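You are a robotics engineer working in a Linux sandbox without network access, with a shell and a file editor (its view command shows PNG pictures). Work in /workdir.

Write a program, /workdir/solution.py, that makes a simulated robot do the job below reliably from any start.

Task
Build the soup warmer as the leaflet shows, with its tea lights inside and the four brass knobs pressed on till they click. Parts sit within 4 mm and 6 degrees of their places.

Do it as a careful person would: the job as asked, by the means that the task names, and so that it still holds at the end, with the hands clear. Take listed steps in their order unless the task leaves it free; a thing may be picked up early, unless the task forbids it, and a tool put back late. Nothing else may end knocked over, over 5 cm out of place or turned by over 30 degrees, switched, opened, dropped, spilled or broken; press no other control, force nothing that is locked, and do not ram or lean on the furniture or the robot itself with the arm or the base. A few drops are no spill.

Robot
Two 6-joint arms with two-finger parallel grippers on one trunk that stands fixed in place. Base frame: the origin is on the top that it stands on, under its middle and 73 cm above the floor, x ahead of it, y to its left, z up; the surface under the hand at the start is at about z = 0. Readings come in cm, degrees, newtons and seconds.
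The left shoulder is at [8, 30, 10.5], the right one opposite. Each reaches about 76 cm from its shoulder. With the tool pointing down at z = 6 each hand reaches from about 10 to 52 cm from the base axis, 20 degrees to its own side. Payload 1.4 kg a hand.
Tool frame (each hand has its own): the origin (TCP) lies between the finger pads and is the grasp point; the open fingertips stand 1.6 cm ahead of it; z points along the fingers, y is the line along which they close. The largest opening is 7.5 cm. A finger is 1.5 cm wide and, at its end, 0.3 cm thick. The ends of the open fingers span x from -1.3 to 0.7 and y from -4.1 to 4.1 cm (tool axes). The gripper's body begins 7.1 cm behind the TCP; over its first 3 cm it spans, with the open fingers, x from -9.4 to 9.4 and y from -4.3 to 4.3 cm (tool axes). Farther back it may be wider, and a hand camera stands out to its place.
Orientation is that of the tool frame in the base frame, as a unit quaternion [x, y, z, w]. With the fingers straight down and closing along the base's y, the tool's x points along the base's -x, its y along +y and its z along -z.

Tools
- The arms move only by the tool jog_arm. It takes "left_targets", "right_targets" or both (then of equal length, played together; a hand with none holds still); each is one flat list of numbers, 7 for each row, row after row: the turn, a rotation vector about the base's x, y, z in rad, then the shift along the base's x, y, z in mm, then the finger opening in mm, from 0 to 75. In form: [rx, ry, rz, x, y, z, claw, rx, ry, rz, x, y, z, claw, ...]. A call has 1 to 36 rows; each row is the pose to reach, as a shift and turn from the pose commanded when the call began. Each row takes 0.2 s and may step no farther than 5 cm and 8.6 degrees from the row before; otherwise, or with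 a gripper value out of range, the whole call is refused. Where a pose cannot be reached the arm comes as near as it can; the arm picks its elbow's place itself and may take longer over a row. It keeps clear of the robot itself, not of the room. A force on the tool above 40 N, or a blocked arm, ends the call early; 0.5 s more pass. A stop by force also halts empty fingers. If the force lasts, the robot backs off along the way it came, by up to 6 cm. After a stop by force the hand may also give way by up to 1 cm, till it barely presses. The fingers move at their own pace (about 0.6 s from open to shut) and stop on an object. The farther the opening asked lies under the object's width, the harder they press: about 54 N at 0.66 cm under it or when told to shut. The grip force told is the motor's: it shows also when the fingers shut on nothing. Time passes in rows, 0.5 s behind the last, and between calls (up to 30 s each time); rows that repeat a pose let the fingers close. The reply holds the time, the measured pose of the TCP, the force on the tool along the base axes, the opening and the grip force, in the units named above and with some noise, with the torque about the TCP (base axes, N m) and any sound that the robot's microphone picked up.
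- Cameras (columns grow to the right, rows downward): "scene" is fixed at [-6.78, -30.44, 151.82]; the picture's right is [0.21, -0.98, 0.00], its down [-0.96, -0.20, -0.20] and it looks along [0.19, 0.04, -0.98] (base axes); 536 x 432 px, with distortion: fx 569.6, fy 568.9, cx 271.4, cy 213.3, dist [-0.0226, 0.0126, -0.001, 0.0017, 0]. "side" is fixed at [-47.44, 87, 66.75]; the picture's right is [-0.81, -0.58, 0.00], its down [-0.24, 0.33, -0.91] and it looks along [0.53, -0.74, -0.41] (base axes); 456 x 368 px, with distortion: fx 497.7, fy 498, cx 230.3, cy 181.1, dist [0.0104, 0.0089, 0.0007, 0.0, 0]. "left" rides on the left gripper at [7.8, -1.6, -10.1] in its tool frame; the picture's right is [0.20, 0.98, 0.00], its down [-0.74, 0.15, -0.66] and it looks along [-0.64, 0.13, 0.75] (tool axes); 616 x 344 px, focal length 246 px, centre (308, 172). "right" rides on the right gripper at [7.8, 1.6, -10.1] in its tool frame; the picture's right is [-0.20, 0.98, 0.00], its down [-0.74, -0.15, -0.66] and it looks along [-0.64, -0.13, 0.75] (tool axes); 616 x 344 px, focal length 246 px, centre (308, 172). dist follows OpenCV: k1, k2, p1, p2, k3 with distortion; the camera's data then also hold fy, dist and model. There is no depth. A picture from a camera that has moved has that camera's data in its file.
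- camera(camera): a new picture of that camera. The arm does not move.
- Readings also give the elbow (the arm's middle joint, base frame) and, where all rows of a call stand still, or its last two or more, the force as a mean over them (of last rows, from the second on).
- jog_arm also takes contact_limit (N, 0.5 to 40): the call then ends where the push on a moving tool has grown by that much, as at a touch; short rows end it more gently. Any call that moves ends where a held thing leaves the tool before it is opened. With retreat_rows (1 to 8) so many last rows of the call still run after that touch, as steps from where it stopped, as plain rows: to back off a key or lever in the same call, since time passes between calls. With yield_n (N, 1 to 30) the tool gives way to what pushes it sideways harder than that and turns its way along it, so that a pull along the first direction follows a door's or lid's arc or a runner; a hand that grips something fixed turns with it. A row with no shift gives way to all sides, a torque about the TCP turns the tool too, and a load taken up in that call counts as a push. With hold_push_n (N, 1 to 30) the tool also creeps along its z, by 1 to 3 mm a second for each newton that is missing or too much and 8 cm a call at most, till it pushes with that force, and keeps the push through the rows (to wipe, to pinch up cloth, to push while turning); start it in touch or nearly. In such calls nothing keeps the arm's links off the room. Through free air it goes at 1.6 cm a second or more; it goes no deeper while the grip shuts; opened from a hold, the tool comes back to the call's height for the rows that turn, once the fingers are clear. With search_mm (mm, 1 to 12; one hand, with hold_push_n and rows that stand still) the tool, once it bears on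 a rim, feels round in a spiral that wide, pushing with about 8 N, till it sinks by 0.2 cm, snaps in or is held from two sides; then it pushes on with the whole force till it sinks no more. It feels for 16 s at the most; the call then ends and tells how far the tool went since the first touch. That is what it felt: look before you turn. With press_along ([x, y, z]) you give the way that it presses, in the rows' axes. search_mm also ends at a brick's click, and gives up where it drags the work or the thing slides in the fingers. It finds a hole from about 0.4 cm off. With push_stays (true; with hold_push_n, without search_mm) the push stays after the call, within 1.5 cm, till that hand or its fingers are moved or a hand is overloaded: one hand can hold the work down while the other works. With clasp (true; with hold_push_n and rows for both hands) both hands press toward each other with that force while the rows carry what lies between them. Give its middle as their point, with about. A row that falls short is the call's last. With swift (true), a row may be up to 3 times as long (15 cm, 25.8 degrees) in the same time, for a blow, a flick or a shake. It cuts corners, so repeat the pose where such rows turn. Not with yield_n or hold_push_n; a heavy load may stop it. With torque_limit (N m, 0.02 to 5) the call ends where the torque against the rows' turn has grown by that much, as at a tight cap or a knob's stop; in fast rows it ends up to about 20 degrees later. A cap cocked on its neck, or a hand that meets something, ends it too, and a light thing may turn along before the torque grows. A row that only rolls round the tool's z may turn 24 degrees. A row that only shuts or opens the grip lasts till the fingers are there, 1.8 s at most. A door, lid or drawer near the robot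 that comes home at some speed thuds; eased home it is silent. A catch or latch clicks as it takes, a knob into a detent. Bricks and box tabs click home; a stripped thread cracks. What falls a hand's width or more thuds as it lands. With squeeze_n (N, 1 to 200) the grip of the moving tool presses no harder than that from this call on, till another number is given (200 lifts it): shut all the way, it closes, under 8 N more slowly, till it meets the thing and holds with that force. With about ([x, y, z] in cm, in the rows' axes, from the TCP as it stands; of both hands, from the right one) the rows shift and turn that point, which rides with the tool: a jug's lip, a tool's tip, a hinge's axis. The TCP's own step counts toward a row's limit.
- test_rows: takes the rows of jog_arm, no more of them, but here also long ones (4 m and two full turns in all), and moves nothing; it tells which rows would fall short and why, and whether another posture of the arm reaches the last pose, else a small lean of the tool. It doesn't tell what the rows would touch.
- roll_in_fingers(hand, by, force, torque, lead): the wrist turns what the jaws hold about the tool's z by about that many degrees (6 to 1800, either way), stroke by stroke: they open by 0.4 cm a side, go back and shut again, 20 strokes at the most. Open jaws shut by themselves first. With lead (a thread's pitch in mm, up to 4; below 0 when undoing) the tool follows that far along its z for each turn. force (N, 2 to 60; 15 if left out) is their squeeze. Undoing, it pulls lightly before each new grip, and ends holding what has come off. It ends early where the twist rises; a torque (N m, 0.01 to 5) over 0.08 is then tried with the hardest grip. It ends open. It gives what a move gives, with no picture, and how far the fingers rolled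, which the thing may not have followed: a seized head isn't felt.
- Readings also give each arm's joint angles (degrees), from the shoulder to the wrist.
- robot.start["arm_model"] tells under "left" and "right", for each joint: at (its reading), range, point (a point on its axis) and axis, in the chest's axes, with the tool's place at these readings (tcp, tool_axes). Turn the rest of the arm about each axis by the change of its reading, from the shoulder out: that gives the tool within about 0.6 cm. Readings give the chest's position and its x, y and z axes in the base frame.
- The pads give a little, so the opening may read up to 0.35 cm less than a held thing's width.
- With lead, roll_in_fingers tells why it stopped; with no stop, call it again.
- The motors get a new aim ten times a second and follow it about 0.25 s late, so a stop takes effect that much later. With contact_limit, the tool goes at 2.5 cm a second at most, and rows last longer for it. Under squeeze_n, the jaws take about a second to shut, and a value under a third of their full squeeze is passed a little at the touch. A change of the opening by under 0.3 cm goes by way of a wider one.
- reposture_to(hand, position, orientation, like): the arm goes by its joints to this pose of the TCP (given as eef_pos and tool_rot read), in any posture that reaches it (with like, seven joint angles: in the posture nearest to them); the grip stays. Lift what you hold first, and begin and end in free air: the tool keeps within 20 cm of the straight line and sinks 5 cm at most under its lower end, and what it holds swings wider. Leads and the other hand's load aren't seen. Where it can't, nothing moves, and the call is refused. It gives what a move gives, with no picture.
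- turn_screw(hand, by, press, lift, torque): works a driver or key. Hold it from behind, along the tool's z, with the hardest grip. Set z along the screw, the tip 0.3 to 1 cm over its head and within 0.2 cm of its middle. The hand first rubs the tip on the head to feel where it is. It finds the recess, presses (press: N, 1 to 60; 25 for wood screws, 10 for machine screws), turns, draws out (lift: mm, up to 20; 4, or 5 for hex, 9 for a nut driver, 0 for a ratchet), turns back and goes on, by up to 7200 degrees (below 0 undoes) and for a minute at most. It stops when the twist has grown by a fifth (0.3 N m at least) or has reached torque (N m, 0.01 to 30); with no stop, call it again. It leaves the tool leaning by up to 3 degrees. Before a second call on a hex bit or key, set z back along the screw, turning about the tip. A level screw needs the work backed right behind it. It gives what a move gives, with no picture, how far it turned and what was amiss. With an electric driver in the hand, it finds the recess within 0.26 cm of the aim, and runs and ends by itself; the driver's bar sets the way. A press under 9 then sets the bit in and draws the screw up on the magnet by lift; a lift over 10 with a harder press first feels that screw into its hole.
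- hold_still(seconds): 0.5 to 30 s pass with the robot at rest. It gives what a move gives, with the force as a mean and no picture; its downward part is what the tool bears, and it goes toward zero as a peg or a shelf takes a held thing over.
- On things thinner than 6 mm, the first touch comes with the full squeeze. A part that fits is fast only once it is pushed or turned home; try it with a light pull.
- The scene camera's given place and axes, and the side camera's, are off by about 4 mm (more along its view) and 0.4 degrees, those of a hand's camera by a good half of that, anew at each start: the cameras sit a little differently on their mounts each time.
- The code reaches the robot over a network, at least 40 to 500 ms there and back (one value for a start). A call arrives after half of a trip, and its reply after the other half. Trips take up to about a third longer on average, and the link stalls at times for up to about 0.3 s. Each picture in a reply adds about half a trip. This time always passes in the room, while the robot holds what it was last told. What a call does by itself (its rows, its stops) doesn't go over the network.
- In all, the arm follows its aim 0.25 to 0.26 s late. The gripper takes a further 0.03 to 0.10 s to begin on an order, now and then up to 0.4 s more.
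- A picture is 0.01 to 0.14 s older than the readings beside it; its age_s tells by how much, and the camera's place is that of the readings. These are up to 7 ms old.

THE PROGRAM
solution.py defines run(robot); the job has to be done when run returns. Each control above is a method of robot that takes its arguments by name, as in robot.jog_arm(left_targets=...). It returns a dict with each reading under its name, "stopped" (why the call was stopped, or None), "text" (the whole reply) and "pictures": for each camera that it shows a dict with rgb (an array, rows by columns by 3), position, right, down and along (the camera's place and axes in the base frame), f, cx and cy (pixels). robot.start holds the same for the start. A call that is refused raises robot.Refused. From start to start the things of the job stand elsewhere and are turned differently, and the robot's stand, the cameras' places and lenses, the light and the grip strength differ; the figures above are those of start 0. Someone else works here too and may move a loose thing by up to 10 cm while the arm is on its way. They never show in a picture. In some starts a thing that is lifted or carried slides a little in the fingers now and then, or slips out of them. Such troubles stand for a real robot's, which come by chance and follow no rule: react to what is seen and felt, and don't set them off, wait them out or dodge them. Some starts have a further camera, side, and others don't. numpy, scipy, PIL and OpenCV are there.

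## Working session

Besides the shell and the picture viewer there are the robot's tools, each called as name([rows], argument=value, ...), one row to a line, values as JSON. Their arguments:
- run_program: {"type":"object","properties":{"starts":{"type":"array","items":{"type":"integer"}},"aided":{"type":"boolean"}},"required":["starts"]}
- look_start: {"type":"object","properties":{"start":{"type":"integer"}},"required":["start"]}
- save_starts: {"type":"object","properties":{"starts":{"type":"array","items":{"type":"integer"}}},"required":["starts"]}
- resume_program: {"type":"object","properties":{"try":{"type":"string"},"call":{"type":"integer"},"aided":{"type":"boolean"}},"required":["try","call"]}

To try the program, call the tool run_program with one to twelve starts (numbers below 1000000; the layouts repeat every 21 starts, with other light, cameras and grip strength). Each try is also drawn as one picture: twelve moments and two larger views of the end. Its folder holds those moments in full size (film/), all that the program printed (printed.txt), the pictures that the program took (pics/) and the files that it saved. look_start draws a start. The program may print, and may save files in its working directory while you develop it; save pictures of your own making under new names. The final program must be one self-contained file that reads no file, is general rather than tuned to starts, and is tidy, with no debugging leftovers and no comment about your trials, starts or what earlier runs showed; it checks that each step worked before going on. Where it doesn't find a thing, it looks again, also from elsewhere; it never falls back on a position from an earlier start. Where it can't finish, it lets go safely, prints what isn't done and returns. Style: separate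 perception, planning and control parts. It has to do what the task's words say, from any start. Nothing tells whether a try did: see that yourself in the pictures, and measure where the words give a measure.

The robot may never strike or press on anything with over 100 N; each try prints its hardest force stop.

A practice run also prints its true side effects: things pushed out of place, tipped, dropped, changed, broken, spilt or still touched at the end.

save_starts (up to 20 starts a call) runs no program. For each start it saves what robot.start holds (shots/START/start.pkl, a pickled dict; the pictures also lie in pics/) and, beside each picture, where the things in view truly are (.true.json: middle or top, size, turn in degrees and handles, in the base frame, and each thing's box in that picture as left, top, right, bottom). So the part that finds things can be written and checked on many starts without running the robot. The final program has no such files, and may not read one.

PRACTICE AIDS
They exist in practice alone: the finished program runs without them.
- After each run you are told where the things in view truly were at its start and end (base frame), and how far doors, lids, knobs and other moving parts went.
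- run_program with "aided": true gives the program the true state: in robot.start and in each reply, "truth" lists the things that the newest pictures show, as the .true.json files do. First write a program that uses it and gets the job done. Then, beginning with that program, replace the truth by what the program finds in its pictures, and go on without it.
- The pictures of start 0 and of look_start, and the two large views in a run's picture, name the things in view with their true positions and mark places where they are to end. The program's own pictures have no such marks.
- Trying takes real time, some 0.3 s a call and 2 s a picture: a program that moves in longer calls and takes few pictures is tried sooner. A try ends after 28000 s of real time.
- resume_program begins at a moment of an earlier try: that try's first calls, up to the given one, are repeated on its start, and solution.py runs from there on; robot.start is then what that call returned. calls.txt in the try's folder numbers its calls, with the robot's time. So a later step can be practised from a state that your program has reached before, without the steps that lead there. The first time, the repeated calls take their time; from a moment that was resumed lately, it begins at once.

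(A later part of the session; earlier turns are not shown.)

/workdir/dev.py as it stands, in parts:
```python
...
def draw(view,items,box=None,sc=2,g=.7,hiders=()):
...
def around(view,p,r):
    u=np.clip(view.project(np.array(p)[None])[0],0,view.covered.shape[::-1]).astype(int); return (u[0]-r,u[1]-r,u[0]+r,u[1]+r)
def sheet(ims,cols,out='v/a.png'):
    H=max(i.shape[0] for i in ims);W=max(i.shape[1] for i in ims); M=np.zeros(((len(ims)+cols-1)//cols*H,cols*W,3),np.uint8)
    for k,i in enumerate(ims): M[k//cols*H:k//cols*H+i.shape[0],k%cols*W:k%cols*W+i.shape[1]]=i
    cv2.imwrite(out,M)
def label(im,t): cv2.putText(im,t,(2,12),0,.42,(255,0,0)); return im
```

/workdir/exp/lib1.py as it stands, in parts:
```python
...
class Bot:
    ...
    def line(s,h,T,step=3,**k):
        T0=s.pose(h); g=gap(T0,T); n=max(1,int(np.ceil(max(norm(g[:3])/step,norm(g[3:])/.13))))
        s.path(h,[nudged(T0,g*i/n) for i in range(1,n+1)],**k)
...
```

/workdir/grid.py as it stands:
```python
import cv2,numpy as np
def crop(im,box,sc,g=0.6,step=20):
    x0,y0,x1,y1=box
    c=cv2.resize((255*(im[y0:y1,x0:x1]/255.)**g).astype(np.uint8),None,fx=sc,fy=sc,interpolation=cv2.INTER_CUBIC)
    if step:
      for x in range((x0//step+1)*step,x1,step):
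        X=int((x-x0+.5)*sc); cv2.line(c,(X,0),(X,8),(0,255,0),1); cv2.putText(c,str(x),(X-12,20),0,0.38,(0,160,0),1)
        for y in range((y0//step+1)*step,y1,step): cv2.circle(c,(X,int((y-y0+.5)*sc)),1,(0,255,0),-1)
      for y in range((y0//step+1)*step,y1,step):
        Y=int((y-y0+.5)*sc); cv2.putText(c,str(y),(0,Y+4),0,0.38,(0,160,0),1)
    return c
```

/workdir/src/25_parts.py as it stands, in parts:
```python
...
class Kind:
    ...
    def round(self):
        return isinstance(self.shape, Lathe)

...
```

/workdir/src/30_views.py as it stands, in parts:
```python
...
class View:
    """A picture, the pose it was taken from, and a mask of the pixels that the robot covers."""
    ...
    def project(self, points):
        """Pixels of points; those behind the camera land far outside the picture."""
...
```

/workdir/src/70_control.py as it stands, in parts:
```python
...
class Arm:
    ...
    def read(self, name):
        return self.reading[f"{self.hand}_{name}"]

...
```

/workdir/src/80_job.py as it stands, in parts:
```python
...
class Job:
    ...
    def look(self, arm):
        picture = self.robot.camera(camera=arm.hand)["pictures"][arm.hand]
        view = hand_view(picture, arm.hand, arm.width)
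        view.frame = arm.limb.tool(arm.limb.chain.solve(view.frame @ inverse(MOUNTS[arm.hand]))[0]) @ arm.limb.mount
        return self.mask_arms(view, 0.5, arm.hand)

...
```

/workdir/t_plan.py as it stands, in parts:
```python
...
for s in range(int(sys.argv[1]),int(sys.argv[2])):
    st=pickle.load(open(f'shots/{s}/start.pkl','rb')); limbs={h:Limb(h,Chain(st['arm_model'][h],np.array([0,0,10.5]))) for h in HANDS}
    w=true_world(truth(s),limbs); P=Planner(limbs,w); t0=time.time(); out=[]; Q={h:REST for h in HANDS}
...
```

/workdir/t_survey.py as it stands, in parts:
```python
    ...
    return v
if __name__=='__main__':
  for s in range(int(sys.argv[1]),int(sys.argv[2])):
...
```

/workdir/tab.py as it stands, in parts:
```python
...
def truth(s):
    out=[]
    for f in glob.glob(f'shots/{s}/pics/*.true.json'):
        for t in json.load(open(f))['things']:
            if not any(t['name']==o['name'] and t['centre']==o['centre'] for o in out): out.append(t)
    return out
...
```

View /workdir/v/a.png

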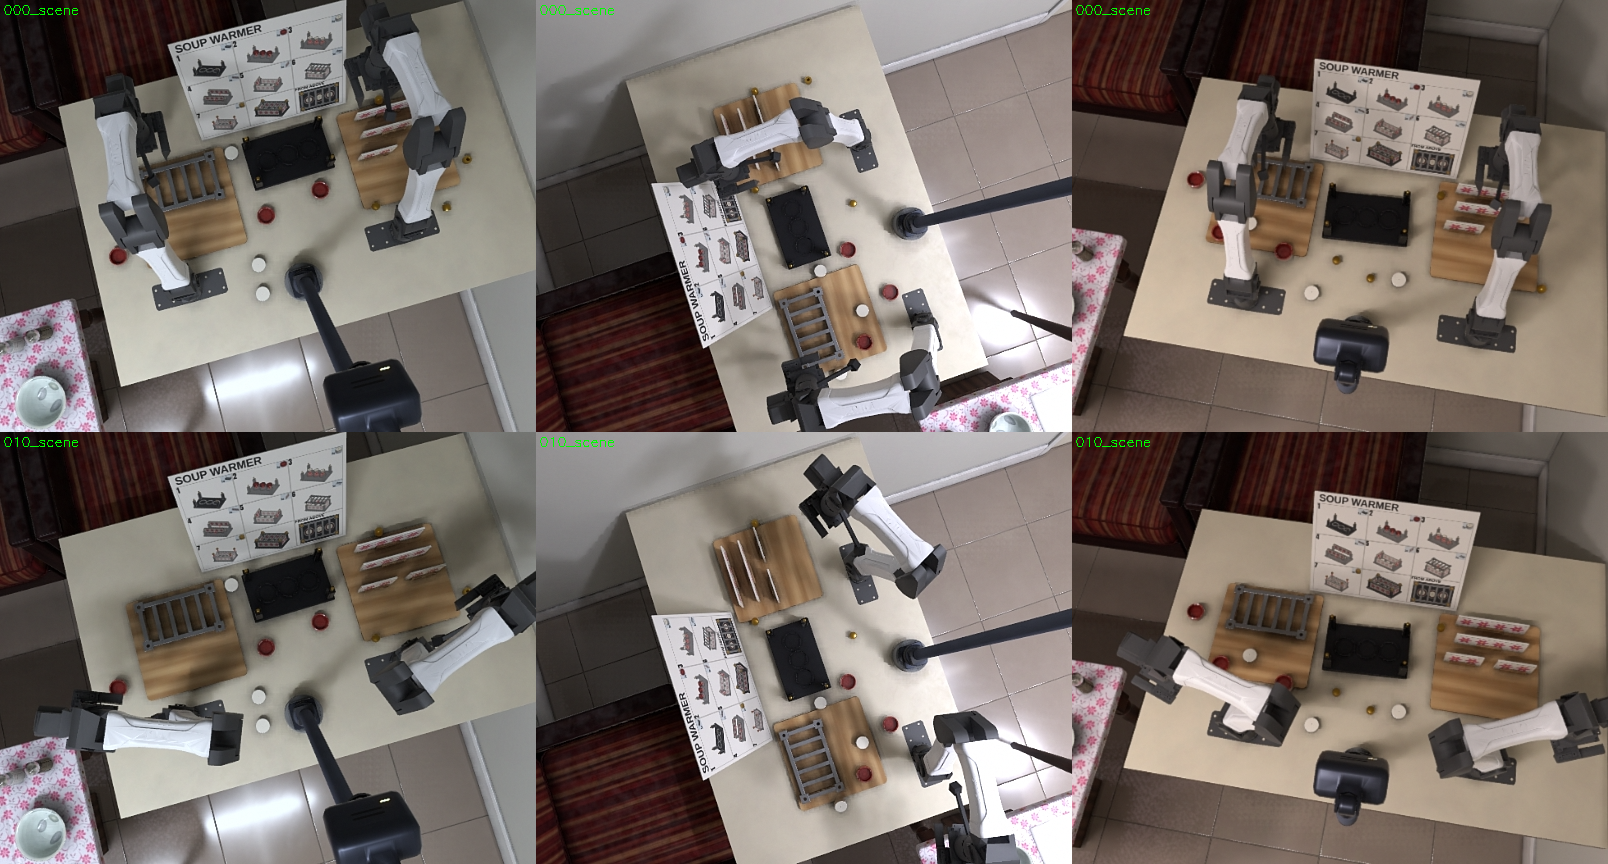

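```bash
cd /workdir && cat > /tmp/t.py <<'E'
exec(open('dev.py').read()); from tab import truth
ims=[]
G=np.stack(np.meshgrid(np.arange(85,-35,-.5),np.arange(115,-115,-.5),[0.],indexing='ij'),-1)[:,:,0]
for s in range(21):
    st=pickle.load(open(f'shots/{s}/start.pkl','rb')); v=View(st['pictures']['scene']); T=truth(s)
    g=[t for t in T if 'grate' in t['name']][0]['centre']; yc=g[1]-30.5
    P=np.array([t['centre'] for t in T]); print(s,'yc',yc,'gx',g[0],'x',P[:,0].min(),P[:,0].max(),'y',P[:,1].min(),P[:,1].max(),'rel',(P[:,1].min()-yc).round(),(P[:,1].max()-yc).round())
    if s in (0,1,3,5,8,9,11,13,16):
        im=cv2.remap(v.colours,*v.project(G).astype(np.float32).transpose(2,0,1),cv2.INTER_LINEAR)[:,:,::-1].clip(0,255).astype(np.uint8).copy()
        for y in range(-100,101,20): cv2.line(im,((115-y)*2,0),((115-y)*2,8),(0,255,0)); cv2.putText(im,str(y),((115-y)*2-8,20),0,.3,(0,255,0))
        for x in range(-20,81,20): cv2.line(im,(0,(85-x)*2),(8,(85-x)*2),(0,255,0)); cv2.putText(im,str(x),(10,(85-x)*2+3),0,.3,(0,255,0))
        cv2.putText(im,f'{s} yc{yc}',(200,230),0,.5,(0,255,255)); ims.append(im)
sheet(ims,3)
E
python3 /tmp/t.py
```

```text
0 yc -20.0 gx 39.0 x 3.2 49.8 y -69.2 24.0 rel -49.0 44.0
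1 yc 20.0 gx 39.0 x 5.6 57.9 y -25.5 67.9 rel -46.0 48.0
2 yc 0.0 gx 39.0 x 9.4 44.2 y -45.7 51.4 rel -46.0 51.0
3 yc 20.0 gx 39.0 x 5.6 58.0 y -29.8 70.1 rel -50.0 50.0
4 yc -10.0 gx 39.0 x 12.5 44.2 y -55.5 36.1 rel -46.0 46.0
5 yc -20.0 gx 39.0 x 9.6 42.8 y -68.5 18.1 rel -48.0 38.0
6 yc -10.7 gx 38.2 x 1.0 44.2 y -58.8 41.4 rel -48.0 52.0
7 yc -15.0 gx 34.0 x 4.4 39.2 y -66.9 35.8 rel -52.0 51.0
8 yc -5.0 gx 34.0 x -0.3 43.1 y -52.9 46.3 rel -48.0 51.0
9 yc 0.0 gx 39.0 x 12.4 51.8 y -37.3 39.5 rel -37.0 40.0
10 yc 20.0 gx 39.0 x 7.4 45.0 y -18.7 72.4 rel -39.0 52.0
11 yc -1.1999999999999993 gx 38.5 x 2.9 44.2 y -49.3 44.8 rel -48.0 46.0
12 yc 20.0 gx 39.0 x 8.8 43.9 y -17.4 71.6 rel -37.0 52.0
13 yc -20.0 gx 39.0 x 9.0 58.3 y -65.6 25.0 rel -46.0 45.0
14 yc 20.0 gx 39.0 x 7.1 42.9 y -31.1 64.8 rel -51.0 45.0
15 yc 8.299999999999997 gx 37.6 x 11.7 51.6 y -27.3 56.5 rel -36.0 48.0
16 yc 20.0 gx 39.0 x 4.3 45.0 y -17.5 66.1 rel -38.0 46.0
17 yc -10.0 gx 39.0 x 12.1 59.9 y -47.3 41.8 rel -37.0 52.0
18 yc 20.0 gx 39.0 x 5.5 44.2 y -21.9 54.6 rel -42.0 35.0
19 yc 0.0 gx 39.0 x 5.9 43.0 y -45.4 49.7 rel -45.0 50.0
20 yc -20.0 gx 39.0 x 4.4 44.2 y -70.0 29.5 rel -50.0 50.0
```

View /workdir/v/a.png

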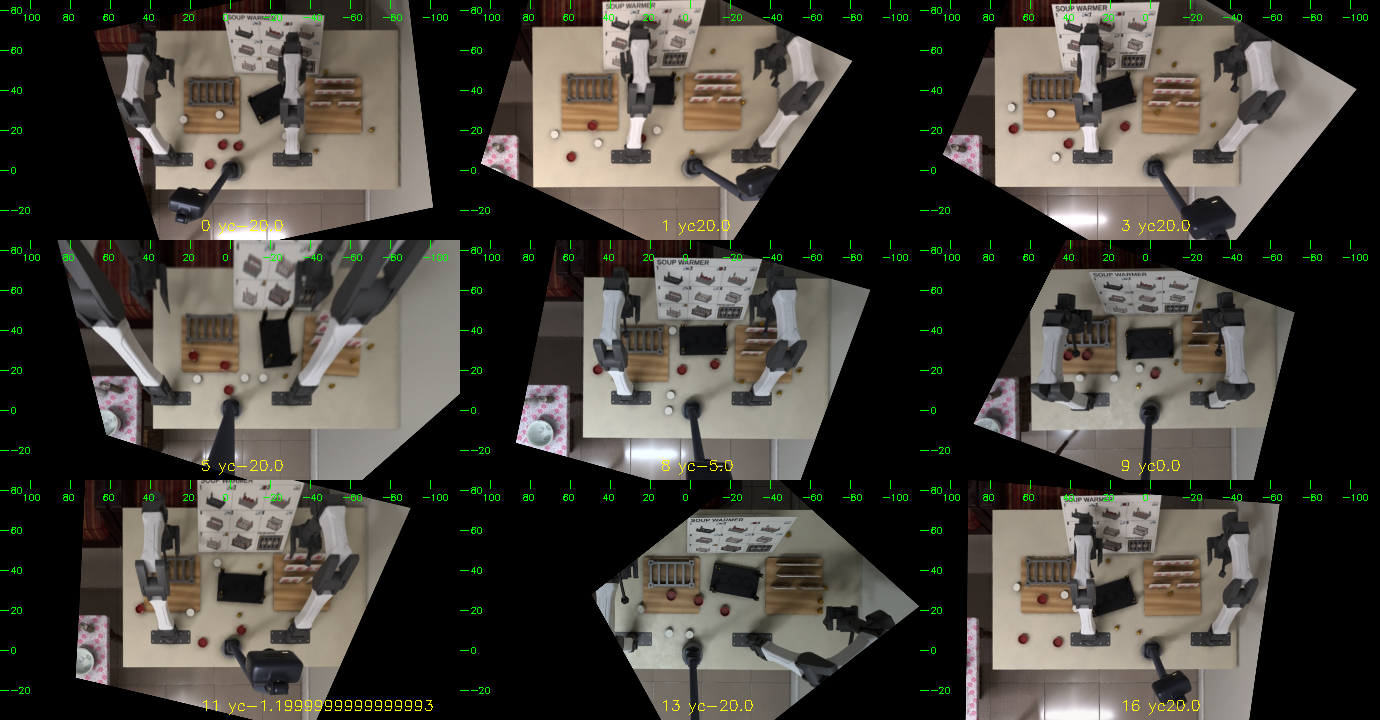

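```bash
cd /workdir && cut -c1-190 runs/010_start4/trace.txt | head -62; cat > /tmp/t.py <<'E'
exec(open('dev.py').read()); from tab import truth
ims=[]
for s in (4,8,7,2):
    st=pickle.load(open(f'shots/{s}/start.pkl','rb')); v=View(st['pictures']['scene']); T=truth(s)
    g=[t for t in T if 'grate' in t['name']][0]['centre']; yc=g[1]-30.5
    G=np.stack(np.meshgrid(np.arange(20,-80,-.5),np.arange(-30,-110,-.5)+yc,[-73.],indexing='ij'),-1)[:,:,0]
    im=cv2.remap(v.colours,*v.project(G).astype(np.float32).transpose(2,0,1),cv2.INTER_LINEAR)[:,:,::-1].clip(0,255).astype(np.uint8).copy()
    for y in range(-100,-30,10): cv2.line(im,((-30-y)*2,0),((-30-y)*2,200),(0,255,0) if y==-60 else (0,90,0))
    ims.append(cv2.resize(im,None,fx=1.5,fy=1.5))
sheet(ims,4)
E
python3 /tmp/t.py
```

```text
[0 0s] survey
[8 15s]    f0 BASE sup 0.79 n960 d0.3 at [32.93 -9.42  1.2 ] T0 moved [-3.7  3.8 -0.  -0.  -0.  -0.2]
[8 15s]    f1 GRATE sup 0.94 n1518 d0.2 at [39.   21.09  2.4 ] T0 moved [-0.  -0.1 -0.   0.  -0.  -0.1]
[8 15s]    f2 RACK sup 0.92 n568 d0.7 at [ 38.63 -39.99   3.7 ] T0 moved [-0.7  1.1 -0.  -0.  -0.  -0.2]
[8 15s]    f3 BOARD sup 0.61 n310 d0.5 at [33.04 21.    0.  ] T0 moved [ 0.4 -0.9  0.   0.  -0.  -0.2]
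[8 15s]    f4 BOARD sup 0.57 n299 d0.6 at [ 32.65 -39.72   0.  ] T0 moved [ 0.3  2.7  0.  -0.   0.  -0.2]
[8 15s]    base [32.93 -9.42  0.  ] 89.8 truth [33.0, -10.0, 4.8] y-90.0 T0 grate[39.  21.1  2.4]T0 long tile[ 44.  -40.    3.7]T0 long tile[ 38.6 -40.    3.7]T0 short tile[ 32.8 -33.2   3.7
[8 15s] calibrate
[11 38s]    f5 BASE sup 0.90 n348 d0.5 at [32.22 -8.68 -1.01] T4 moved [ -7.1   7.3 -10.1   1.5   3.8   0.4]
[13 41s]    f6 BASE sup 0.88 n362 d0.2 at [33.19 -9.64 -0.02] T0 moved [ 1.8 -1.5 -0.2 -0.   0.2  0. ]
[15 45s]    f7 BASE sup 0.76 n323 d0.7 at [33.17 -9.49 -0.04] T0 moved [ 1.4 -0.1 -0.4 -0.2 -0.2  0.4]
[17 50s]    f8 BASE sup 0.87 n378 d0.2 at [33.13 -9.49  0.05] T0 moved [ 1.  -0.   0.5 -0.1  0.1  0.1]
[19 56s]    f9 BASE sup 0.82 n391 d0.3 at [33.14 -9.44  0.08] T0 moved [ 1.   0.7  0.8 -0.2 -0.2  0.2]
[21 59s]    f10 BASE sup 0.93 n338 d0.5 at [32.96 -9.49 -0.01] T0 moved [-0.7 -0.1 -0.1  0.1 -0.  -0. ]
[25 72s]    f11 BASE sup 0.91 n348 d0.3 at [33.73 -7.73  0.74] T5 moved [ 7.  17.6  7.4  3.  -3.8 -0.5]
[27 76s]    f12 BASE sup 0.93 n369 d0.3 at [33.1  -9.42  0.23] T1 moved [ 0.9  1.5  2.3  0.4 -0.3 -0.3]
[29 81s]    f13 BASE sup 0.92 n314 d0.5 at [33.13 -9.85  0.1 ] T0 moved [ 1.3 -2.9  1.   0.  -0.1 -0.4]
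[31 87s]    f14 BASE sup 0.51 n229 d1.0 at [33.37 -9.32  1.92] T6 moved [ 3.9  2.8 19.2  5.6 -2.8 -1.8]
[33 92s]    f15 BASE sup 0.85 n374 d0.2 at [33.02 -9.77 -0.  ] T0 moved [ 0.4 -1.8 -0.  -0.2 -0.   0.1]
[35 98s]    f16 BASE sup 0.92 n324 d0.4 at [32.8  -9.63  0.05] T0 moved [-1.8 -0.4  0.5 -0.1  0.2 -0.2]
[35 98s]    base [32.98 -9.6   0.  ] 89.9 truth [33.0, -10.0, 4.8] y-90.0 T0 grate[39.  21.1  2.4]T0 long tile[ 44.  -40.    3.7]T0 long tile[ 38.6 -40.    3.7]T0 short tile[ 32.8 -33.2   3.
[35 98s]    cal left 6 rms 0.55 [ 0.35 -0.35 -0.39 -3.13  1.29 -0.95] [-0.04  0.23 -0.03] [-1.43  0.36 -0.06]
[35 98s]    cal right 5 rms 0.89 [-0.12 -0.33  0.86  4.27 -0.61 -0.95] [ 0.05 -0.07 -0.01] [ 2.21  0.33 -0.21]
[35 98s] examine cup[20.4  2.2  0.8]T0 left
[41 117s]    f17 CUP sup 0.84 n374 d0.2 at [20.53  1.74  0.91] T2 moved [ 1.3 -1.6  0.6  0.9 -1.2  0. ]
[41 117s]    -> truth [20.6, 1.5, 0.9] y-36.0 T0 cup[20.5  1.7  0.9]T2l-0.00 cup[12.6 18.4  0.8]T0 cup[25.2 29.8  1.8]T0
[41 117s] examine cup[20.5  1.7  0.9]T2l right
[50 147s]    f18 CUP sup 0.54 n374 d0.2 at [20.47  1.92  0.8 ] T0 moved [-2.3  0.2 -0.5 -0.  -0.  -0. ]
[50 147s]    -> truth [20.6, 1.5, 0.9] y-36.0 T0 cup[20.5  1.9  0.9]T0r-0.05 cup[12.6 18.4  0.8]T0 cup[25.2 29.8  1.8]T0
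[50 147s] pick right cup[20.5  1.9  0.9]T0r c0.5 ->0 [33.  -9.6  2.5]T0 pitch0
[52 153s]    f19 CUP sup 0.92 n187 d0.5 at [20.65  1.85  0.82] T0 moved [ 1.9 -0.7  0.2  0.1 -0.1  0. ]
[59 161s]    | {'squeeze_n': 30} []  [-0.1, 0.2, 0.5] 4.62 28.3
[61 163s]    f20 CUP sup 0.57 n125 d1.0 at [20.7   2.01  4.7 ] T2 moved [ 0.1  1.5  0.8  1.  -1.5 -0. ]
[61 163s] seat cup 0
[65 170s]    f21 CUP sup 0.39 n127 d1.0 at [33.15 -9.7   4.99] T5 moved [ 1.4  0.3 -0.5 -2.8  4.1 -0. ]
[65 170s]    f22 BASE sup 0.83 n289 d0.2 at [32.92 -9.69 -0.  ] T0 moved [-0.6 -1.  -0.   0.2  0.3  0. ]
[65 170s]    . over [ 0.1 -2.   0.7  3.8  2.9 -0.4]
[70 175s]    f23 CUP sup 0.39 n126 d1.0 at [32.95 -9.7   3.48] T0 moved [ 0.1  0.1 -0.1 -0.1  0.2  0. ]
[70 175s]    f24 BASE sup 0.79 n278 d0.2 at [32.89 -9.62  0.03] T0 moved [-0.3  0.7  0.3  0.1  0.1  0.2]
[70 175s]    . over [-0.7 -0.6 -0.7  0.3 -0.  -0.2]
[73 177s]    f25 CUP sup 0.40 n125 d1.0 at [32.99 -9.64  3.21] T0 moved [ 0.1  0.  -0.1  0.1  0.  -0. ]
[73 177s]    f26 BASE sup 0.81 n273 d0.2 at [32.88 -9.58  0.03] T0 moved [-0.1  0.4  0.3  0.1  0.1 -0. ]
[73 177s]    . over [-0.5 -1.1 -0.3  0.2 -0.3 -0.1]
[79 183s]    f27 CUP sup 0.39 n129 d1.0 at [33.02 -9.46  2.74] T1 moved [ 0.  -0.   0.   0.4  0.2  0. ]
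[79 183s]    f28 BASE sup 0.84 n260 d0.2 at [32.84 -9.57 -0.01] T0 moved [-0.3  0.2 -0.1  0.1  0.  -0. ]
[79 183s]    . in [ 1.2 -1.8  2.8  0.1 -0.5  0.2]
[80 183s]    f29 CUP sup 0.40 n129 d1.0 at [33.03 -9.46  2.74] T1 moved [ 0.  -0.  -0.1  0.3  0.1  0. ]
[80 183s]    f30 BASE sup 0.83 n260 d0.2 at [32.84 -9.57 -0.01] T0 moved [ 0.  -0.  -0.1  0.1  0.  -0. ]
[80 183s]    . down [ 1.1 -1.8  2.8  0.2 -0.8  0.2]
[83 187s]    f31 BASE sup 0.85 n283 d0.2 at [32.87 -9.61  0.05] T0 moved [ 0.2 -0.4  0.5  0.1  0.1  0. ]
[83 187s]    f32 CUP sup 0.60 n187 d0.8 at [32.94 -9.55  2.67] T0 moved [ 0.7  0.7  1.5  0.  -0.  -0. ]
[83 187s]    . left [ 0.7 -0.7  1.5 -0.  -0.   0. ]
[83 187s]    -> truth [33.0, -9.9, 2.7] y-110.0 T0 truth [33.0, -10.0, 4.8] y-90.0 T0
[83 187s] examine cup[12.6 18.4  0.8]T0 left
[90 206s]    f33 CUP sup 0.81 n374 d0.2 at [12.48 18.15  0.89] T0 moved [-4.2  0.5  0.4  0.  -0.  -0. ]
[90 206s]    -> truth [12.5, 18.0, 0.9] y-144.0 T0 cup[12.5 18.1  0.9]T0l+0.04 cup[25.2 29.8  1.8]T0
[90 206s] pick left cup[12.5 18.1  0.9]T0l c0.7 ->2 [32.8 -3.6  2.5]T0 pitch10
[94 216s]    f34 CUP sup 0.79 n187 d0.5 at [12.57 18.2   0.83] T0 moved [ 0.9  0.5 -0.6 -0.1 -0.2  0. ]
[98 222s]    | {'squeeze_n': 30} []  [0.4, -0.2, 1.0] 4.65 27.5
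[100 223s]    f35 CUP sup 0.69 n122 d1.0 at [12.55 18.26  4.75] T1 moved [ 1.1  0.2  0.7  0.2 -1.2 -0. ]
[100 223s] seat cup 2
[103 230s]    f36 CUP sup 0.49 n125 d1.0 at [32.97 -3.65  5.09] T0 moved [ 0.  -0.  -0.   0.3  0.   0. ]
```

View /workdir/v/a.png

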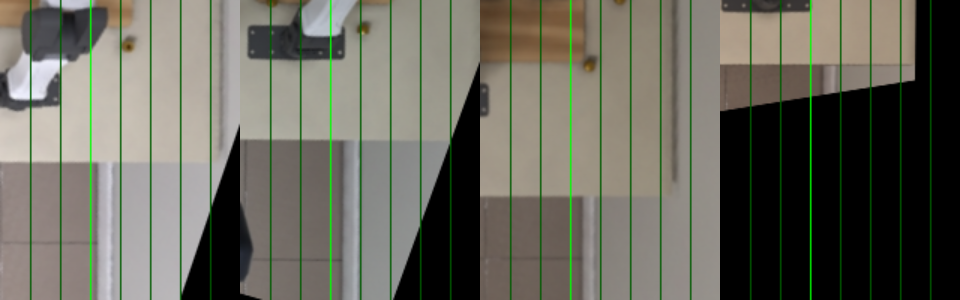

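```bash
cd /workdir && sed -n '63,$p' runs/010_start4/trace.txt | grep -v "BASE sup" | cut -c1-150 | awk '/examine tea light/{n++} {print}' | grep -v -e '-> truth.*tea light' | awk 'NR>38' | grep -v "f[0-9]* CUP" | head -130 | sed 's/  */ /g'
```

```text
[178 333s] f65 LIGHT sup 0.87 n45 d1.1 at [22.44 20.2 5.65] T1 moved [-0.1 -0.9 -0.1 -0. -0.8 0. ]
[178 333s] seat tea light 2
[181 338s] f66 LIGHT sup 0.98 n45 d1.1 at [32.81 -3.79 6.13] T1 moved [ 0.1 -0.1 -0. -0.7 -0.3 0. ]
[181 338s] . over [-0.9 1.6 0.7 -0.3 0.8 0.2]
[186 342s] f68 LIGHT sup 0.96 n46 d1.1 at [32.93 -3.75 4.54] T1 moved [ 0.3 0.1 -0. 0.3 -0.6 -0. ]
[186 342s] . over [-0.9 0.9 -1.5 -0.5 -0.6 -0.2]
[191 347s] f70 LIGHT sup 0.97 n46 d1.1 at [32.98 -3.75 4.46] T0 moved [ 0.1 -0.1 -0.1 0.1 -0.2 0. ]
[191 347s] . over [-1.4 1.1 0.8 -0.2 0.1 -0.4]
[197 353s] f72 LIGHT sup 0.98 n46 d1.1 at [33.02 -3.68 3.62] T1 moved [ 0.1 0. -0.1 0.1 -0. -0. ]
[197 353s] . in [-0.6 0.9 9.3 0.2 -0.3 -0.1]
[198 353s] f74 LIGHT sup 0.98 n46 d1.1 at [33.02 -3.68 3.61] T1 moved [ 0. -0. -0.1 -0.1 0. 0. ]
[198 353s] . down [-0.7 0.8 9.3 0.2 -0.2 -0.1]
[201 357s] f77 LIGHT sup 0.97 n80 d1.1 at [32.93 -3.68 2.99] T2 moved [-0.7 -0.5 3.2 -1.2 -1.9 0. ]
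[201 357s] . left [-0.5 0.7 3.2 -1.9 1.2 0. ]
[201 357s] -> truth [32.8, -4.0, 3.1] y123.0 T0 truth [33.0, -10.0, 4.8] y-90.0 T0
[201 357s] examine tea light[31.2 5.2 0.8]T0 left
[205 364s] examine tea light[15. 58.9 0.8]T0 left
[209 377s] f78 LIGHT sup 0.34 n160 d0.5 at [14.57 58.81 0.62] T22 moved [ -4.3 -0.9 -1.3 -11.8 18. -3.8]
[209 377s] examine tea light[15. 65.2 0.8]T0 left
[213 387s] f79 LIGHT sup 0.31 n160 d0.6 at [14. 67.61 0.52] T22 moved [ -1. 9.1 -2.3 -20. -9.3 -2.5]
[213 387s] examine tea light[17.7 56.8 0.8]T0 left
[215 391s] examine tea light[20.4 48.4 0.8]T0 left
[217 395s] examine tea light[12.3 48.1 0.8]T0 left
[219 398s] examine tea light[ 5.1 47.5 0.8]T0 left
[221 402s] examine tea light[-3.3 47.8 0.8]T0 left
[223 406s] examine tea light[ 8.1 57.1 0.8]T0 left
[225 410s] examine tea light[-5.4 58.3 0.8]T0 left
[229 419s] f80 LIGHT sup 0.29 n160 d0.6 at [-5.88 58.57 0.34] T17 moved [ -4.8 -0.3 -4.1 -14.1 9.6 1.5]
[229 419s] examine tea light[35.1 37. 0.8]T0 left
[231 426s] examine tea light[ 3.3 58.3 0.8]T0 left
[233 431s] examine tea light[ 8.1 58. 0.8]T0 left
[237 439s] examine tea light[ 3.3 58.9 0.8]T0 left
[241 449s] examine tea light[ 2.4 67.3 0.8]T0 left
[243 453s] examine tea light[13.2 73. 0.8]T0 left
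[244 456s] | {} ['heard: thud'] [-5.7, -6.0, -0.3] 7.49 0.1
[245 456s] examine tea light[ 2.4 59.5 0.8]T0 left
[246 460s] | {} ['heard: thud'] [0.7, 2.7, 0.6] 7.49 0.1
[249 466s] examine tea light[ 3. 49.6 0.8]T0 left
[251 471s] examine tea light[ 48.6 -29.3 0.8]T0 right
[254 480s] examine tea light[38.7 15.1 1.6]T0 left
[259 496s] f81 LIGHT sup 0.43 n77 d1.1 at [38.88 15.11 1.06] T43 moved [ 1.8 0.1 -5.9 -43. 1.6 -0.2]
[259 496s] examine tea light[31.5 4.6 0.8]T0 left
[264 508s] examine tea light[12.3 76.9 0.8]T0 left
[267 518s] examine tea light[ 0.3 58.3 0.8]T0 left
[269 522s] examine tea light[48.3 -0.8 0.8]T0 right
[273 534s] examine tea light[ 2.4 67.9 0.8]T0 left
[277 546s] examine tea light[42.6 5.5 0.8]T0 left
[280 555s] examine tea light[30. 4.6 0.8]T0 left
[283 561s] examine tea light[27. 4.6 0.8]T0 left
[285 565s] examine tea light[31.5 4.9 0.8]T0 left
[287 568s] examine tea light[36.9 5.8 0.8]T0 left
[292 579s] examine tea light[24.3 5.2 0.8]T0 left
[295 587s] examine tea light[30.6 4.9 0.8]T0 left
[297 591s] examine tea light[42.3 6.7 0.8]T0 left
[300 597s] examine tea light[31.5 4.3 0.8]T0 left
[302 601s] examine long tile[ 44. -40. 3.7]T0 right
[308 617s] f82 LONG_TILE sup 0.69 n388 d0.4 at [ 44.36 -40.1 3.76] T3 moved [ 3.3 -0.9 0.6 -0.6 -2.6 0.2]
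[308 617s] -> truth [44.2, -40.5, 3.7] y-90.0 T0 long tile[ 44.4 -40.1 3.7]T3r+0.06 long tile[ 38.6 -40. 3.7]T0
[308 617s] examine long tile[ 38.6 -40. 3.7]T0 right
[312 624s] f83 LONG_TILE sup 0.83 n355 d0.4 at [ 38.93 -40.12 3.9 ] T4 moved [ 3. -1.3 2. -0.3 -3.8 0.3]
[312 624s] -> truth [38.8, -40.5, 3.7] y-90.0 T0 long tile[ 44.4 -40.1 3.7]T3r+0.06 long tile[ 38.9 -40.1 3.7]T4r+0.20
[312 624s] pick right long tile[ 38.9 -40.1 3.7]T4r c1.5 ->1 [27.6 -9.6 4.4]T0 pitch4
[314 626s] f84 LONG_TILE sup 0.87 n214 d0.9 at [ 38.75 -40.18 3.77] T0 moved [-1.8 -0.6 -1.3 0.3 3.5 -0.1]
[321 634s] | {'squeeze_n': 200} [] [0.3, 0.6, -0.1] 0.47 59.8
[323 636s] f85 LONG_TILE sup 0.97 n81 d1.1 at [ 38.53 -40.14 7.47] T0 moved [-1. 0.2 0. -0.2 -0.2 0.3]
[323 636s] seat long tile 1
[328 647s] f86 LONG_TILE sup 0.99 n81 d1.1 at [27.53 -9.91 12.65] T0 moved [ 0.2 -0.2 -0. -0. -0.1 -0.3]
[328 647s] . over [-2.7 0.4 -0.1 0.1 0.5 0.3]
[333 652s] f88 LONG_TILE sup 1.00 n78 d1.1 at [27.62 -9.67 11.2 ] T0 moved [ 0.1 -0. 0. -0. -0. -0. ]
[333 652s] . over [-0.7 -1.6 -0.7 -0. 0.1 -0.3]
[338 656s] f90 LONG_TILE sup 1.00 n76 d1.1 at [27.48 -9.66 10.95] T0 moved [ 0. 0. -0. -0. -0. -0.]
[338 656s] . over [-0.7 -0.1 -0.3 0.2 0.2 -0.1]
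[344 662s] f92 LONG_TILE sup 0.99 n70 d1.1 at [27.49 -9.66 10.09] T0 moved [-0. 0. -0. -0.1 -0.1 0. ]
[344 662s] . in [-0.2 0.3 56. 0.1 0.1 -0.1]
[346 666s] f94 LONG_TILE sup 1.00 n39 d1.9 at [27.54 -9.67 4.66] T0 moved [ 0.1 -0. 0. 0. -0. -0. ]
[346 666s] . down [ 0.5 -0.9 1.6 -0. -0. -0.2]
[349 669s] f97 LONG_TILE sup 0.99 n75 d2.8 at [27.48 -9.72 4.52] T0 moved [ 0.7 -0. 0.1 0.2 -0.1 0. ]
[349 669s] . left [-0. -0.7 0.1 -0.1 -0.2 0. ]
[349 669s] -> truth [27.5, -10.0, 4.6] y90.0 T0 truth [33.0, -10.0, 4.8] y-90.0 T0
[349 669s] pick right long tile[ 44.4 -40.1 3.7]T3r c1.6 ->0 [38.4 -9.7 4.4]T0 pitch6
[353 678s] f98 LONG_TILE sup 0.95 n131 d1.1 at [ 44.18 -40.28 3.71] T1 moved [-1.7 -1.8 -0.5 0. 2.3 -0.1]
[360 687s] | {'squeeze_n': 200} [] [0.6, -0.1, 0.7] 0.44 59.7
[362 689s] f99 LONG_TILE sup 0.95 n82 d1.1 at [ 44.09 -40.26 7.31] T1 moved [-1.3 -0.1 0.1 -0. 1. 0.5]
[362 689s] seat long tile 0
[368 701s] f100 LONG_TILE sup 0.94 n83 d1.1 at [38.39 -9.89 12.42] T0 moved [ 0.2 -1. -0.1 0. 0.1 -0.6]
[368 701s] . over [-2.5 1.9 -1.9 0.4 0.2 -0.3]
[373 705s] f102 LONG_TILE sup 0.92 n80 d1.1 at [38.74 -9.64 11.25] T0 moved [-0. 0.1 -0. 0.1 0. 0. ]
[373 705s] . over [-0.3 -1.9 0.4 -0. -0.1 -0.4]
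[377 709s] f104 LONG_TILE sup 0.92 n78 d1.1 at [38.61 -9.61 10.91] T0 moved [-0. -0.1 -0. -0.1 -0. 0. ]
[377 709s] . over [ 0.4 -0.7 0.1 -0. 0.1 -0.2]
[383 715s] f106 LONG_TILE sup 0.97 n73 d1.1 at [38.53 -9.64 10.09] T0 moved [ 0. 0.1 -0. 0. 0. 0. ]
[383 715s] . in [-0.3 0.1 56.8 0.2 0.2 0.1]
[385 718s] f108 LONG_TILE sup 0.99 n35 d1.9 at [38.54 -9.73 4.68] T0 moved [ 0.3 -0. 0. -0. 0.4 -0. ]
[385 718s] . down [-0.1 -0.1 2.4 0.3 -0.2 0.1]
[388 722s] f111 LONG_TILE sup 0.99 n78 d2.8 at [38.53 -9.64 4.41] T1 moved [ 0.4 -0. 0. 0.6 0. -0.1]
[388 722s] . left [-0. -0.4 0. 0. -0.6 -0.1]
[388 722s] -> truth [38.5, -10.1, 4.6] y90.0 T0 truth [33.0, -10.0, 4.8] y-90.0 T0
[388 722s] examine short tile[ 32.8 -33.2 3.7]T0 right
[392 730s] f112 SHORT_TILE sup 0.90 n254 d0.3 at [ 33.03 -33.49 3.75] T2 moved [ 1.8 -3.2 0.5 0. -1.6 0.4]
[392 730s] -> truth [33.0, -33.7, 3.7] y-90.0 T0 short tile[ 33. -33.5 3.7]T2r+0.05 short tile[ 32.8 -46.8 3.7]T0
[392 730s] examine short tile[ 32.8 -46.8 3.7]T0 right
[396 737s] f113 SHORT_TILE sup 0.82 n237 d0.4 at [ 32.99 -47.02 4.01] T2 moved [ 1.8 -2.5 3.1 -0.2 -1.7 0.2]
[396 737s] -> truth [33.0, -47.3, 3.7] y-90.0 T0 short tile[ 33. -33.5 3.7]T2r+0.05 short tile[ 33. -47. 3.7]T2r+0.31
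[396 737s] pick right short tile[ 33. -33.5 3.7]T2r c0.4 ->0 [ 33. -19.7 4.4]T0 pitch5
[398 742s] f114 SHORT_TILE sup 0.91 n105 d1.0 at [ 32.96 -33.36 3.69] T0 moved [-0.7 1.3 -0.6 0.1 1.3 -0.2]
[405 750s] | {'squeeze_n': 200} [] [0.5, -0.7, 1.5] 0.41 60.1
[407 752s] f115 SHORT_TILE sup 1.00 n75 d1.1 at [ 32.89 -33.39 7.12] T1 moved [-0.8 0.6 -0.1 0.2 0.3 -0. ]
[407 752s] seat short tile 0
[410 757s] f116 SHORT_TILE sup 0.98 n75 d1.1 at [ 32.85 -19.75 12.75] T0 moved [-0.2 0.1 -0.1 -0.3 -0.5 -0.1]
[410 757s] . over [-0.9 1.3 1.4 -0.5 0.1 -0.4]
[415 762s] f118 SHORT_TILE sup 0.97 n74 d1.1 at [ 33.11 -19.65 11.11] T0 moved [ 0.2 0. 0. -0. -0.3 0.2]
[415 762s] . over [ 0.4 -1.2 -1.2 -0.4 -0.1 0.2]
[420 766s] f120 SHORT_TILE sup 0.99 n70 d1.1 at [ 33.04 -19.74 10.89] T0 moved [-0. 0. -0. -0. -0.1 0. ]
[420 766s] . over [-0.2 -0.5 -0. 0.2 0. 0.1]
[426 772s] f122 SHORT_TILE sup 0.98 n67 d1.1 at [ 33.14 -19.7 10.06] T0 moved [ 0.2 -0. 0. 0. 0. 0. ]
[426 772s] . in [-0.2 -1.6 56.3 -0.3 -0.2 -0. ]
[428 775s] f124 SHORT_TILE sup 1.00 n26 d1.8 at [ 33.04 -19.62 4.65] T1 moved [ 0. -0.1 0. 0.1 -0. 0. ]
[428 775s] . down [ 0.1 -1.8 2.4 -0.6 -0.5 0.2]
[431 779s] f127 SHORT_TILE sup 1.00 n72 d2.8 at [ 32.89 -19.63 4.46] T0 moved [-0. 0. 0. 0.1 -0.4 -0.1]
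[431 779s] . left [ 0. 0. 0. -0.4 -0.1 -0.1]
[431 779s] -> truth [33.1, -20.0, 4.6] y0.0 T0 truth [33.0, -10.0, 4.8] y-90.0 T0
[431 779s] pick right short tile[ 33. -47. 3.7]T2r c0.5 ->1 [32.9 0.4 4.4]T0 pitch10
[435 786s] f128 SHORT_TILE sup 0.92 n104 d1.2 at [ 33.01 -47. 3.96] T0 moved [ 0.2 0.2 -0.5 0.1 1.4 -0.4]
[440 792s] | {'squeeze_n': 200} [] [-1.4, 0.1, 0.3] 0.42 60.2
[442 794s] f129 SHORT_TILE sup 0.98 n77 d1.1 at [ 32.97 -46.91 7.27] T1 moved [-0.5 1.3 -0.3 -0.5 0.3 0.4]
[442 794s] seat short tile 1
[445 801s] f130 SHORT_TILE sup 0.96 n78 d1.1 at [33.1 0.31 12.53] T1 moved [-0. 0.1 -0. -0.3 0.8 -0.1]
[445 801s] . over [-1.4 -1.6 -1. 0.6 0.9 -0.3]
[450 805s] f132 SHORT_TILE sup 0.93 n74 d1.1 at [33.02 0.48 11.28] T1 moved [ 0. -0. -0. 0. -0.7 0.1]
[450 805s] . over [ 1.2 -0.1 -0.5 -0.6 0.1 0.2]
```

```bash
cd /workdir && awk '/examine grate/{f=1} f' runs/010_start4/trace.txt | grep -v "BASE sup" | cut -c1-250 | sed 's/  */ /g' | grep -v "\. over" | head -75; cat > show.py <<'E'
# show.py run fitnumbers... [r=radius] [c=cols] [s=scale]
exec(open('/workdir/dev.py').read())
def load(run): return pickle.load(open(f'runs/{run}/log.pkl','rb'))
def view_of(run,L,v):
    (n,c),frame,cov=v; off=L.get('offset',0); fs=sorted(glob.glob(f'runs/{run}/pics/*_{c}.png'),key=lambda f:int(f.split('/')[-1].split('_')[0]))
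    fs=[f for f in fs if int(f.split('/')[-1].split('_')[0])>0]; ks=[i+1 for i,x in enumerate(L['calls']) if x[0]=='camera' and x[1]['camera']==c]
    p=dict(L['calls'][n-1][2]['picture']); p['rgb']=cv2.imread(fs[len(fs)-len(ks)+ks.index(n)])[:,:,::-1].copy(); V=View(p); V.frame=frame; V.covered=cv2.imdecode(cov,0); return V
def parts(run,L,i):
    f=L['fits'][i]; return f,globals()[f['shape']],[view_of(run,L,v) for v in f['views']],[(globals()[a],b) for a,b in f['hiders']]
if __name__=='__main__' and sys.argv[0].endswith('show.py'):
    o=dict(a.split('=') for a in sys.argv[1:] if '=' in a); ims=[]; r=int(o.get('r',60)); sc=float(o.get('s',2.5))
    for a in [a for a in sys.argv[1:] if '=' not in a]:
        if 'start' in a: run=a; L=load(run); continue
        f,S,V,H=parts(run,L,int(a)); F=f['F'][0]
        for v in V: ims.append(label(draw(v,[(S,F)] if 'raw' not in o else [],around(v,F[:3,3],r) if r else None,sc,float(o.get('g',.8)),H),f"{a} {f['shape']} {f['F'][1]:.2f}"))
    sheet(ims,int(o.get('c',4)))
E
python3 show.py 010_start4 19 20 23 27 32 66 77 r=70 s=2.6
```

```text
[466 822s] examine grate[39. 21.1 2.4]T0 left
[472 838s] f142 GRATE sup 0.69 n1106 d0.1 at [38.86 20.89 2.56] T0 moved [-1.4 -2. 1.6 0. 0. 0. ]
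[472 838s] -> truth [39.0, 20.5, 2.4] y-90.0 T0 grate[38.9 20.9 2.4]T0l+0.16
[472 838s] pick left grate[38.9 20.9 2.4]T0l c1.3 ->0 [33. -9.6 8.1]T0 pitch30
[474 841s] f143 GRATE sup 0.64 n572 d0.1 at [38.96 21.01 2.46] T0 moved [ 1. 1.3 -1. 0.3 -0. 0.2]
[479 848s] | {'squeeze_n': 200} [] [1.4, -0.6, 1.7] 5.16 59.7
[481 849s] f144 GRATE sup 0.65 n520 d0.1 at [38.29 21.16 5.26] T3 moved [ 1.9 -0.1 -0. -0.1 -0.1 0. ]
[481 849s] seat grate 0
[485 855s] f145 GRATE sup 0.60 n519 d0.1 at [32.96 -9.81 12.02] T1 moved [ 0.2 0.1 -0.2 0.2 -0.1 0.1]
[490 860s] f147 GRATE sup 0.60 n520 d0.1 at [32.86 -9.84 10.54] T0 moved [-0.1 0. 0. -0. 0. -0.1]
[495 864s] f149 GRATE sup 0.56 n520 d0.1 at [33.09 -9.46 10.05] T1 moved [-0.1 -0. 0.1 -0. -0. -0. ]
[501 871s] f151 GRATE sup 0.61 n521 d0.1 at [33.18 -9.67 10.01] T0 moved [ 0.1 0.1 -0.1 -0. -0.1 -0.1]
[501 871s] . in [-1.5 -0.2 18.9 -0.2 0.6 -0. ]
[503 873s] f153 GRATE sup 0.64 n493 d0.1 at [33.07 -9.61 8.12] T0 moved [-0.7 0. 0.1 0.1 0.1 -0.1]
[503 873s] . down [-0.4 0.4 0.1 -0.1 0.1 -0.2]
[506 877s] f156 GRATE sup 0.61 n535 d0.1 at [33.04 -9.57 8.1 ] T0 moved [-0.4 -0.7 -0.4 0. -0.1 -0.2]
[506 877s] . left [-0.7 0.4 -0.4 -0.1 -0. -0.2]
[506 877s] -> truth [33.0, -10.1, 8.1] y-90.0 T0 truth [33.0, -10.0, 4.8] y-90.0 T0
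[506 877s] examine knob[ 14.4 -11.3 0.8]T0 right
[513 897s] f157 KNOB sup 0.56 n216 d0.3 at [ 14.34 -11.26 0.76] T0 moved [-3.6 0.4 -0.6 0. -0. -0. ]
[513 897s] -> truth [14.4, -11.6, 0.9] y-64.0 T0 knob[ 14.3 -11.3 0.8]T0r-0.06 knob[ 15. -52.7 0.8]T0 knob[ 32.1 -54.8 0.8]T0 knob[ 42. -25.1 0.8]T0
[513 897s] pick right knob[ 14.3 -11.3 0.8]T0r c0.8 ->1 [ 27.6 -19.6 9.2]T0 pitch5
[517 907s] f158 KNOB sup 0.88 n108 d0.8 at [ 14.36 -11.29 0.87] T0 moved [ 0.2 -0.3 1.1 0. -0.1 0. ]
[521 912s] | {'squeeze_n': 200} [] [-0.7, -0.1, 1.9] 2.07 60.3
[523 914s] f159 KNOB sup 1.00 n50 d0.8 at [ 14.34 -11.37 4.56] T0 moved [ 0.1 -0.4 -0.1 0.3 -0.1 -0. ]
[523 914s] seat knob 1
[527 920s] f160 KNOB sup 0.70 n50 d0.9 at [ 27.69 -19.55 12.56] T1 moved [-0.5 -0.1 0.4 -0.3 0.6 -0. ]
[532 924s] f162 KNOB sup 0.66 n51 d0.9 at [ 27.44 -19.72 11.07] T1 moved [-0.1 0. 0.4 -0.1 -0.5 -0. ]
[537 929s] f164 KNOB sup 0.77 n50 d0.9 at [ 27.43 -19.75 10.76] T0 moved [-0.2 -0. 0.4 -0. -0.2 0. ]
[542 934s] f166 KNOB sup 0.86 n51 d0.8 at [ 27.41 -19.8 9.84] T0 moved [ 0. 0. 0.1 -0.1 -0.3 0. ]
[542 934s] . in [-0.7 0.3 5.8 0.1 -0. -0.1]
[543 937s] | {'hold_push_n': 25, 'search_mm': 3, 'press_along': [0, 0, -1]} ['the right tool went since the first touch: [-0.09, 0.04, 0.05]', 'stopped in row 10 (right hand): it sank and bears again, or is held from two sides; the commanded pose 
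[544 937s] f168 KNOB sup 0.84 n50 d0.9 at [ 27.3 -19.7 9.48] T1 moved [ 0.1 -0. 0. -0.1 0.4 -0. ]
[544 937s] . down [-0.2 0.8 2.5 -0.6 0.1 -0.2]
[547 940s] f171 KNOB sup 0.61 n108 d1.2 at [ 27.34 -19.69 9.55] T1 moved [-0.9 0. 3. 0.3 -0.7 0. ]
[547 940s] . left [ 0. 0.9 3. -0.7 -0.3 0. ]
[547 940s] -> truth [27.5, -20.0, 9.5] y-109.0 T0 truth [33.0, -10.0, 4.8] y-90.0 T0
[547 940s] examine knob[ 15. -52.7 0.8]T0 right
[552 952s] f172 KNOB sup 0.78 n282 d0.2 at [ 15.12 -53.29 0.97] T180 moved [ 4.2 0.1 1.5 -180. -0. 0. ]
[552 952s] -> truth [15.1, -53.4, 0.9] y-102.0 T180 knob[ 15.1 -53.3 0.8]T180r+0.15 knob[ 32.1 -54.8 0.8]T0 knob[ 42. -25.1 0.8]T0
[552 952s] pick right knob[ 15.1 -53.3 0.8]T180r c6.7 ->None [15. -6. 1.2]T90 pitch40
[555 964s] f173 KNOB sup 0.59 n137 d0.9 at [ 15.17 -53.17 1.07] T180 moved [ 0.5 1.2 1.1 -0.1 -0.1 0. ]
[562 972s] | {'squeeze_n': 200} [] [-0.5, -0.3, 11.4] 2.08 59.9
[564 974s] f174 KNOB sup 0.53 n75 d0.9 at [ 15.34 -52.79 3.24] T177 moved [ 0.4 0.2 0.7 1.2 -0.9 -0. ]
[564 974s] set_down knob right knob[ 15.1 -53.3 0.8]T180r c6.7 ->None [15. -6. 1.2]T90 pitch40
[573 994s] examine knob[15. -6. 1.2]T90r right
[578 1004s] f175 KNOB sup 0.63 n250 d0.2 at [14.81 -5.94 1.17] T87 moved [ -4.9 2.6 3.5 -86.5 -0.5 0.5]
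[578 1004s] -> truth [14.9, -6.2, 1.1] y-178.0 T87 knob[14.8 -5.9 1.1]T87r+0.08 knob[ 32.1 -54.8 0.8]T0 knob[ 42. -25.1 0.8]T0
[578 1004s] pick right knob[14.8 -5.9 1.1]T87r c4.0 ->None [15. -6. 1.1]T10 pitch27
[580 1014s] f176 KNOB sup 0.91 n60 d1.4 at [14.71 -5.99 1.26] T86 moved [-1. -0.5 0.9 0.1 0. -0.1]
[587 1022s] | {'squeeze_n': 200} [] [0.6, 1.7, -0.2] 2.07 60.1
[589 1024s] f177 KNOB sup 0.99 n22 d2.0 at [14.83 -5.93 4.88] T86 moved [-0. 0.7 0.1 0.1 0. -0.2]
[589 1024s] set_down knob right knob[14.8 -5.9 1.1]T87r c4.0 ->None [15. -6. 1.1]T10 pitch27
[594 1033s] examine knob[15. -6. 1.1]T10r right
[599 1043s] f178 KNOB sup 0.86 n216 d0.2 at [14.82 -6.16 0.95] T0 moved [ 1.2 0.4 1.3 0. 0. -0. ]
[599 1043s] -> truth [14.9, -6.4, 0.9] y-146.0 T0 knob[14.8 -6.2 0.8]T0r+0.13 knob[ 32.1 -54.8 0.8]T0 knob[ 42. -25.1 0.8]T0
[599 1043s] pick right knob[14.8 -6.2 0.8]T0r c0.8 ->0 [ 38.4 -19.7 9.2]T0 pitch5
[601 1052s] f179 KNOB sup 0.90 n108 d0.8 at [14.79 -6.13 0.99] T0 moved [-0.3 0.3 0.4 0.1 -0.1 0. ]
[606 1059s] | {'squeeze_n': 200} [] [-0.4, -0.4, 0.4] 2.03 59.8
[608 1060s] f180 KNOB sup 1.00 n51 d0.8 at [14.85 -6.12 4.53] T0 moved [ 0.2 -0.3 -0.4 0.4 0.1 -0. ]
[608 1060s] seat knob 0
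[611 1066s] f181 KNOB sup 0.76 n51 d0.9 at [ 38.46 -19.9 12.54] T1 moved [-0. -0.1 0.1 0.1 -0.3 -0. ]
[616 1070s] f183 KNOB sup 0.78 n50 d0.9 at [ 38.35 -19.72 10.87] T1 moved [-0.2 -0.1 0.3 -0.3 0.1 0. ]
[621 1074s] f185 KNOB sup 0.76 n51 d0.9 at [ 38.36 -19.61 10.74] T0 moved [-0.1 -0. 0.2 -0. -0.1 0. ]
[627 1081s] f187 KNOB sup 0.96 n50 d0.8 at [ 38.42 -19.65 9.69] T1 moved [ 0. 0.2 -0.2 0.1 0.3 -0. ]
[627 1081s] . in [ 0.4 0.3 4.2 0.8 -0.1 -0. ]
[628 1084s] | {'hold_push_n': 25, 'search_mm': 3, 'press_along': [0, 0, -1]} ['the right tool went since the first touch: [0.0, -0.04, -0.08]', 'heard: snap', 'stopped in row 10 (right hand): it sank and bears again, or is held from two sides; the
[629 1084s] f189 KNOB sup 0.98 n51 d0.8 at [ 38.42 -19.66 9.33] T0 moved [ 0.1 -0. -0.1 -0. 0.8 0. ]
[629 1084s] . down [-0. -0.6 0.5 -0.2 -0.5 -0. ]
[632 1087s] f192 KNOB sup 0.80 n108 d1.0 at [ 38.44 -19.66 9.37] T1 moved [-0.3 0. 1.5 -0.5 -0.7 -0. ]
[632 1087s] . left [ 0. 0.3 1.5 -0.7 0.5 -0. ]
[632 1087s] -> truth [38.5, -20.0, 9.4] y154.0 T0 truth [33.0, -10.0, 4.8] y-90.0 T0
[632 1087s] examine knob[ 32.1 -54.8 0.8]T0 right
[637 1099s] f193 KNOB sup 0.57 n218 d0.3 at [ 32.3 -55.3 1.28] T33 moved [ 2. 1. 4.6 33.2 -1.6 5.4]
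[637 1099s] -> truth [32.3, -55.5, 1.3] y118.0 T33 knob[ 32.3 -55.3 1.3]T33r+0.00 knob[ 42. -25.1 0.8]T0
```

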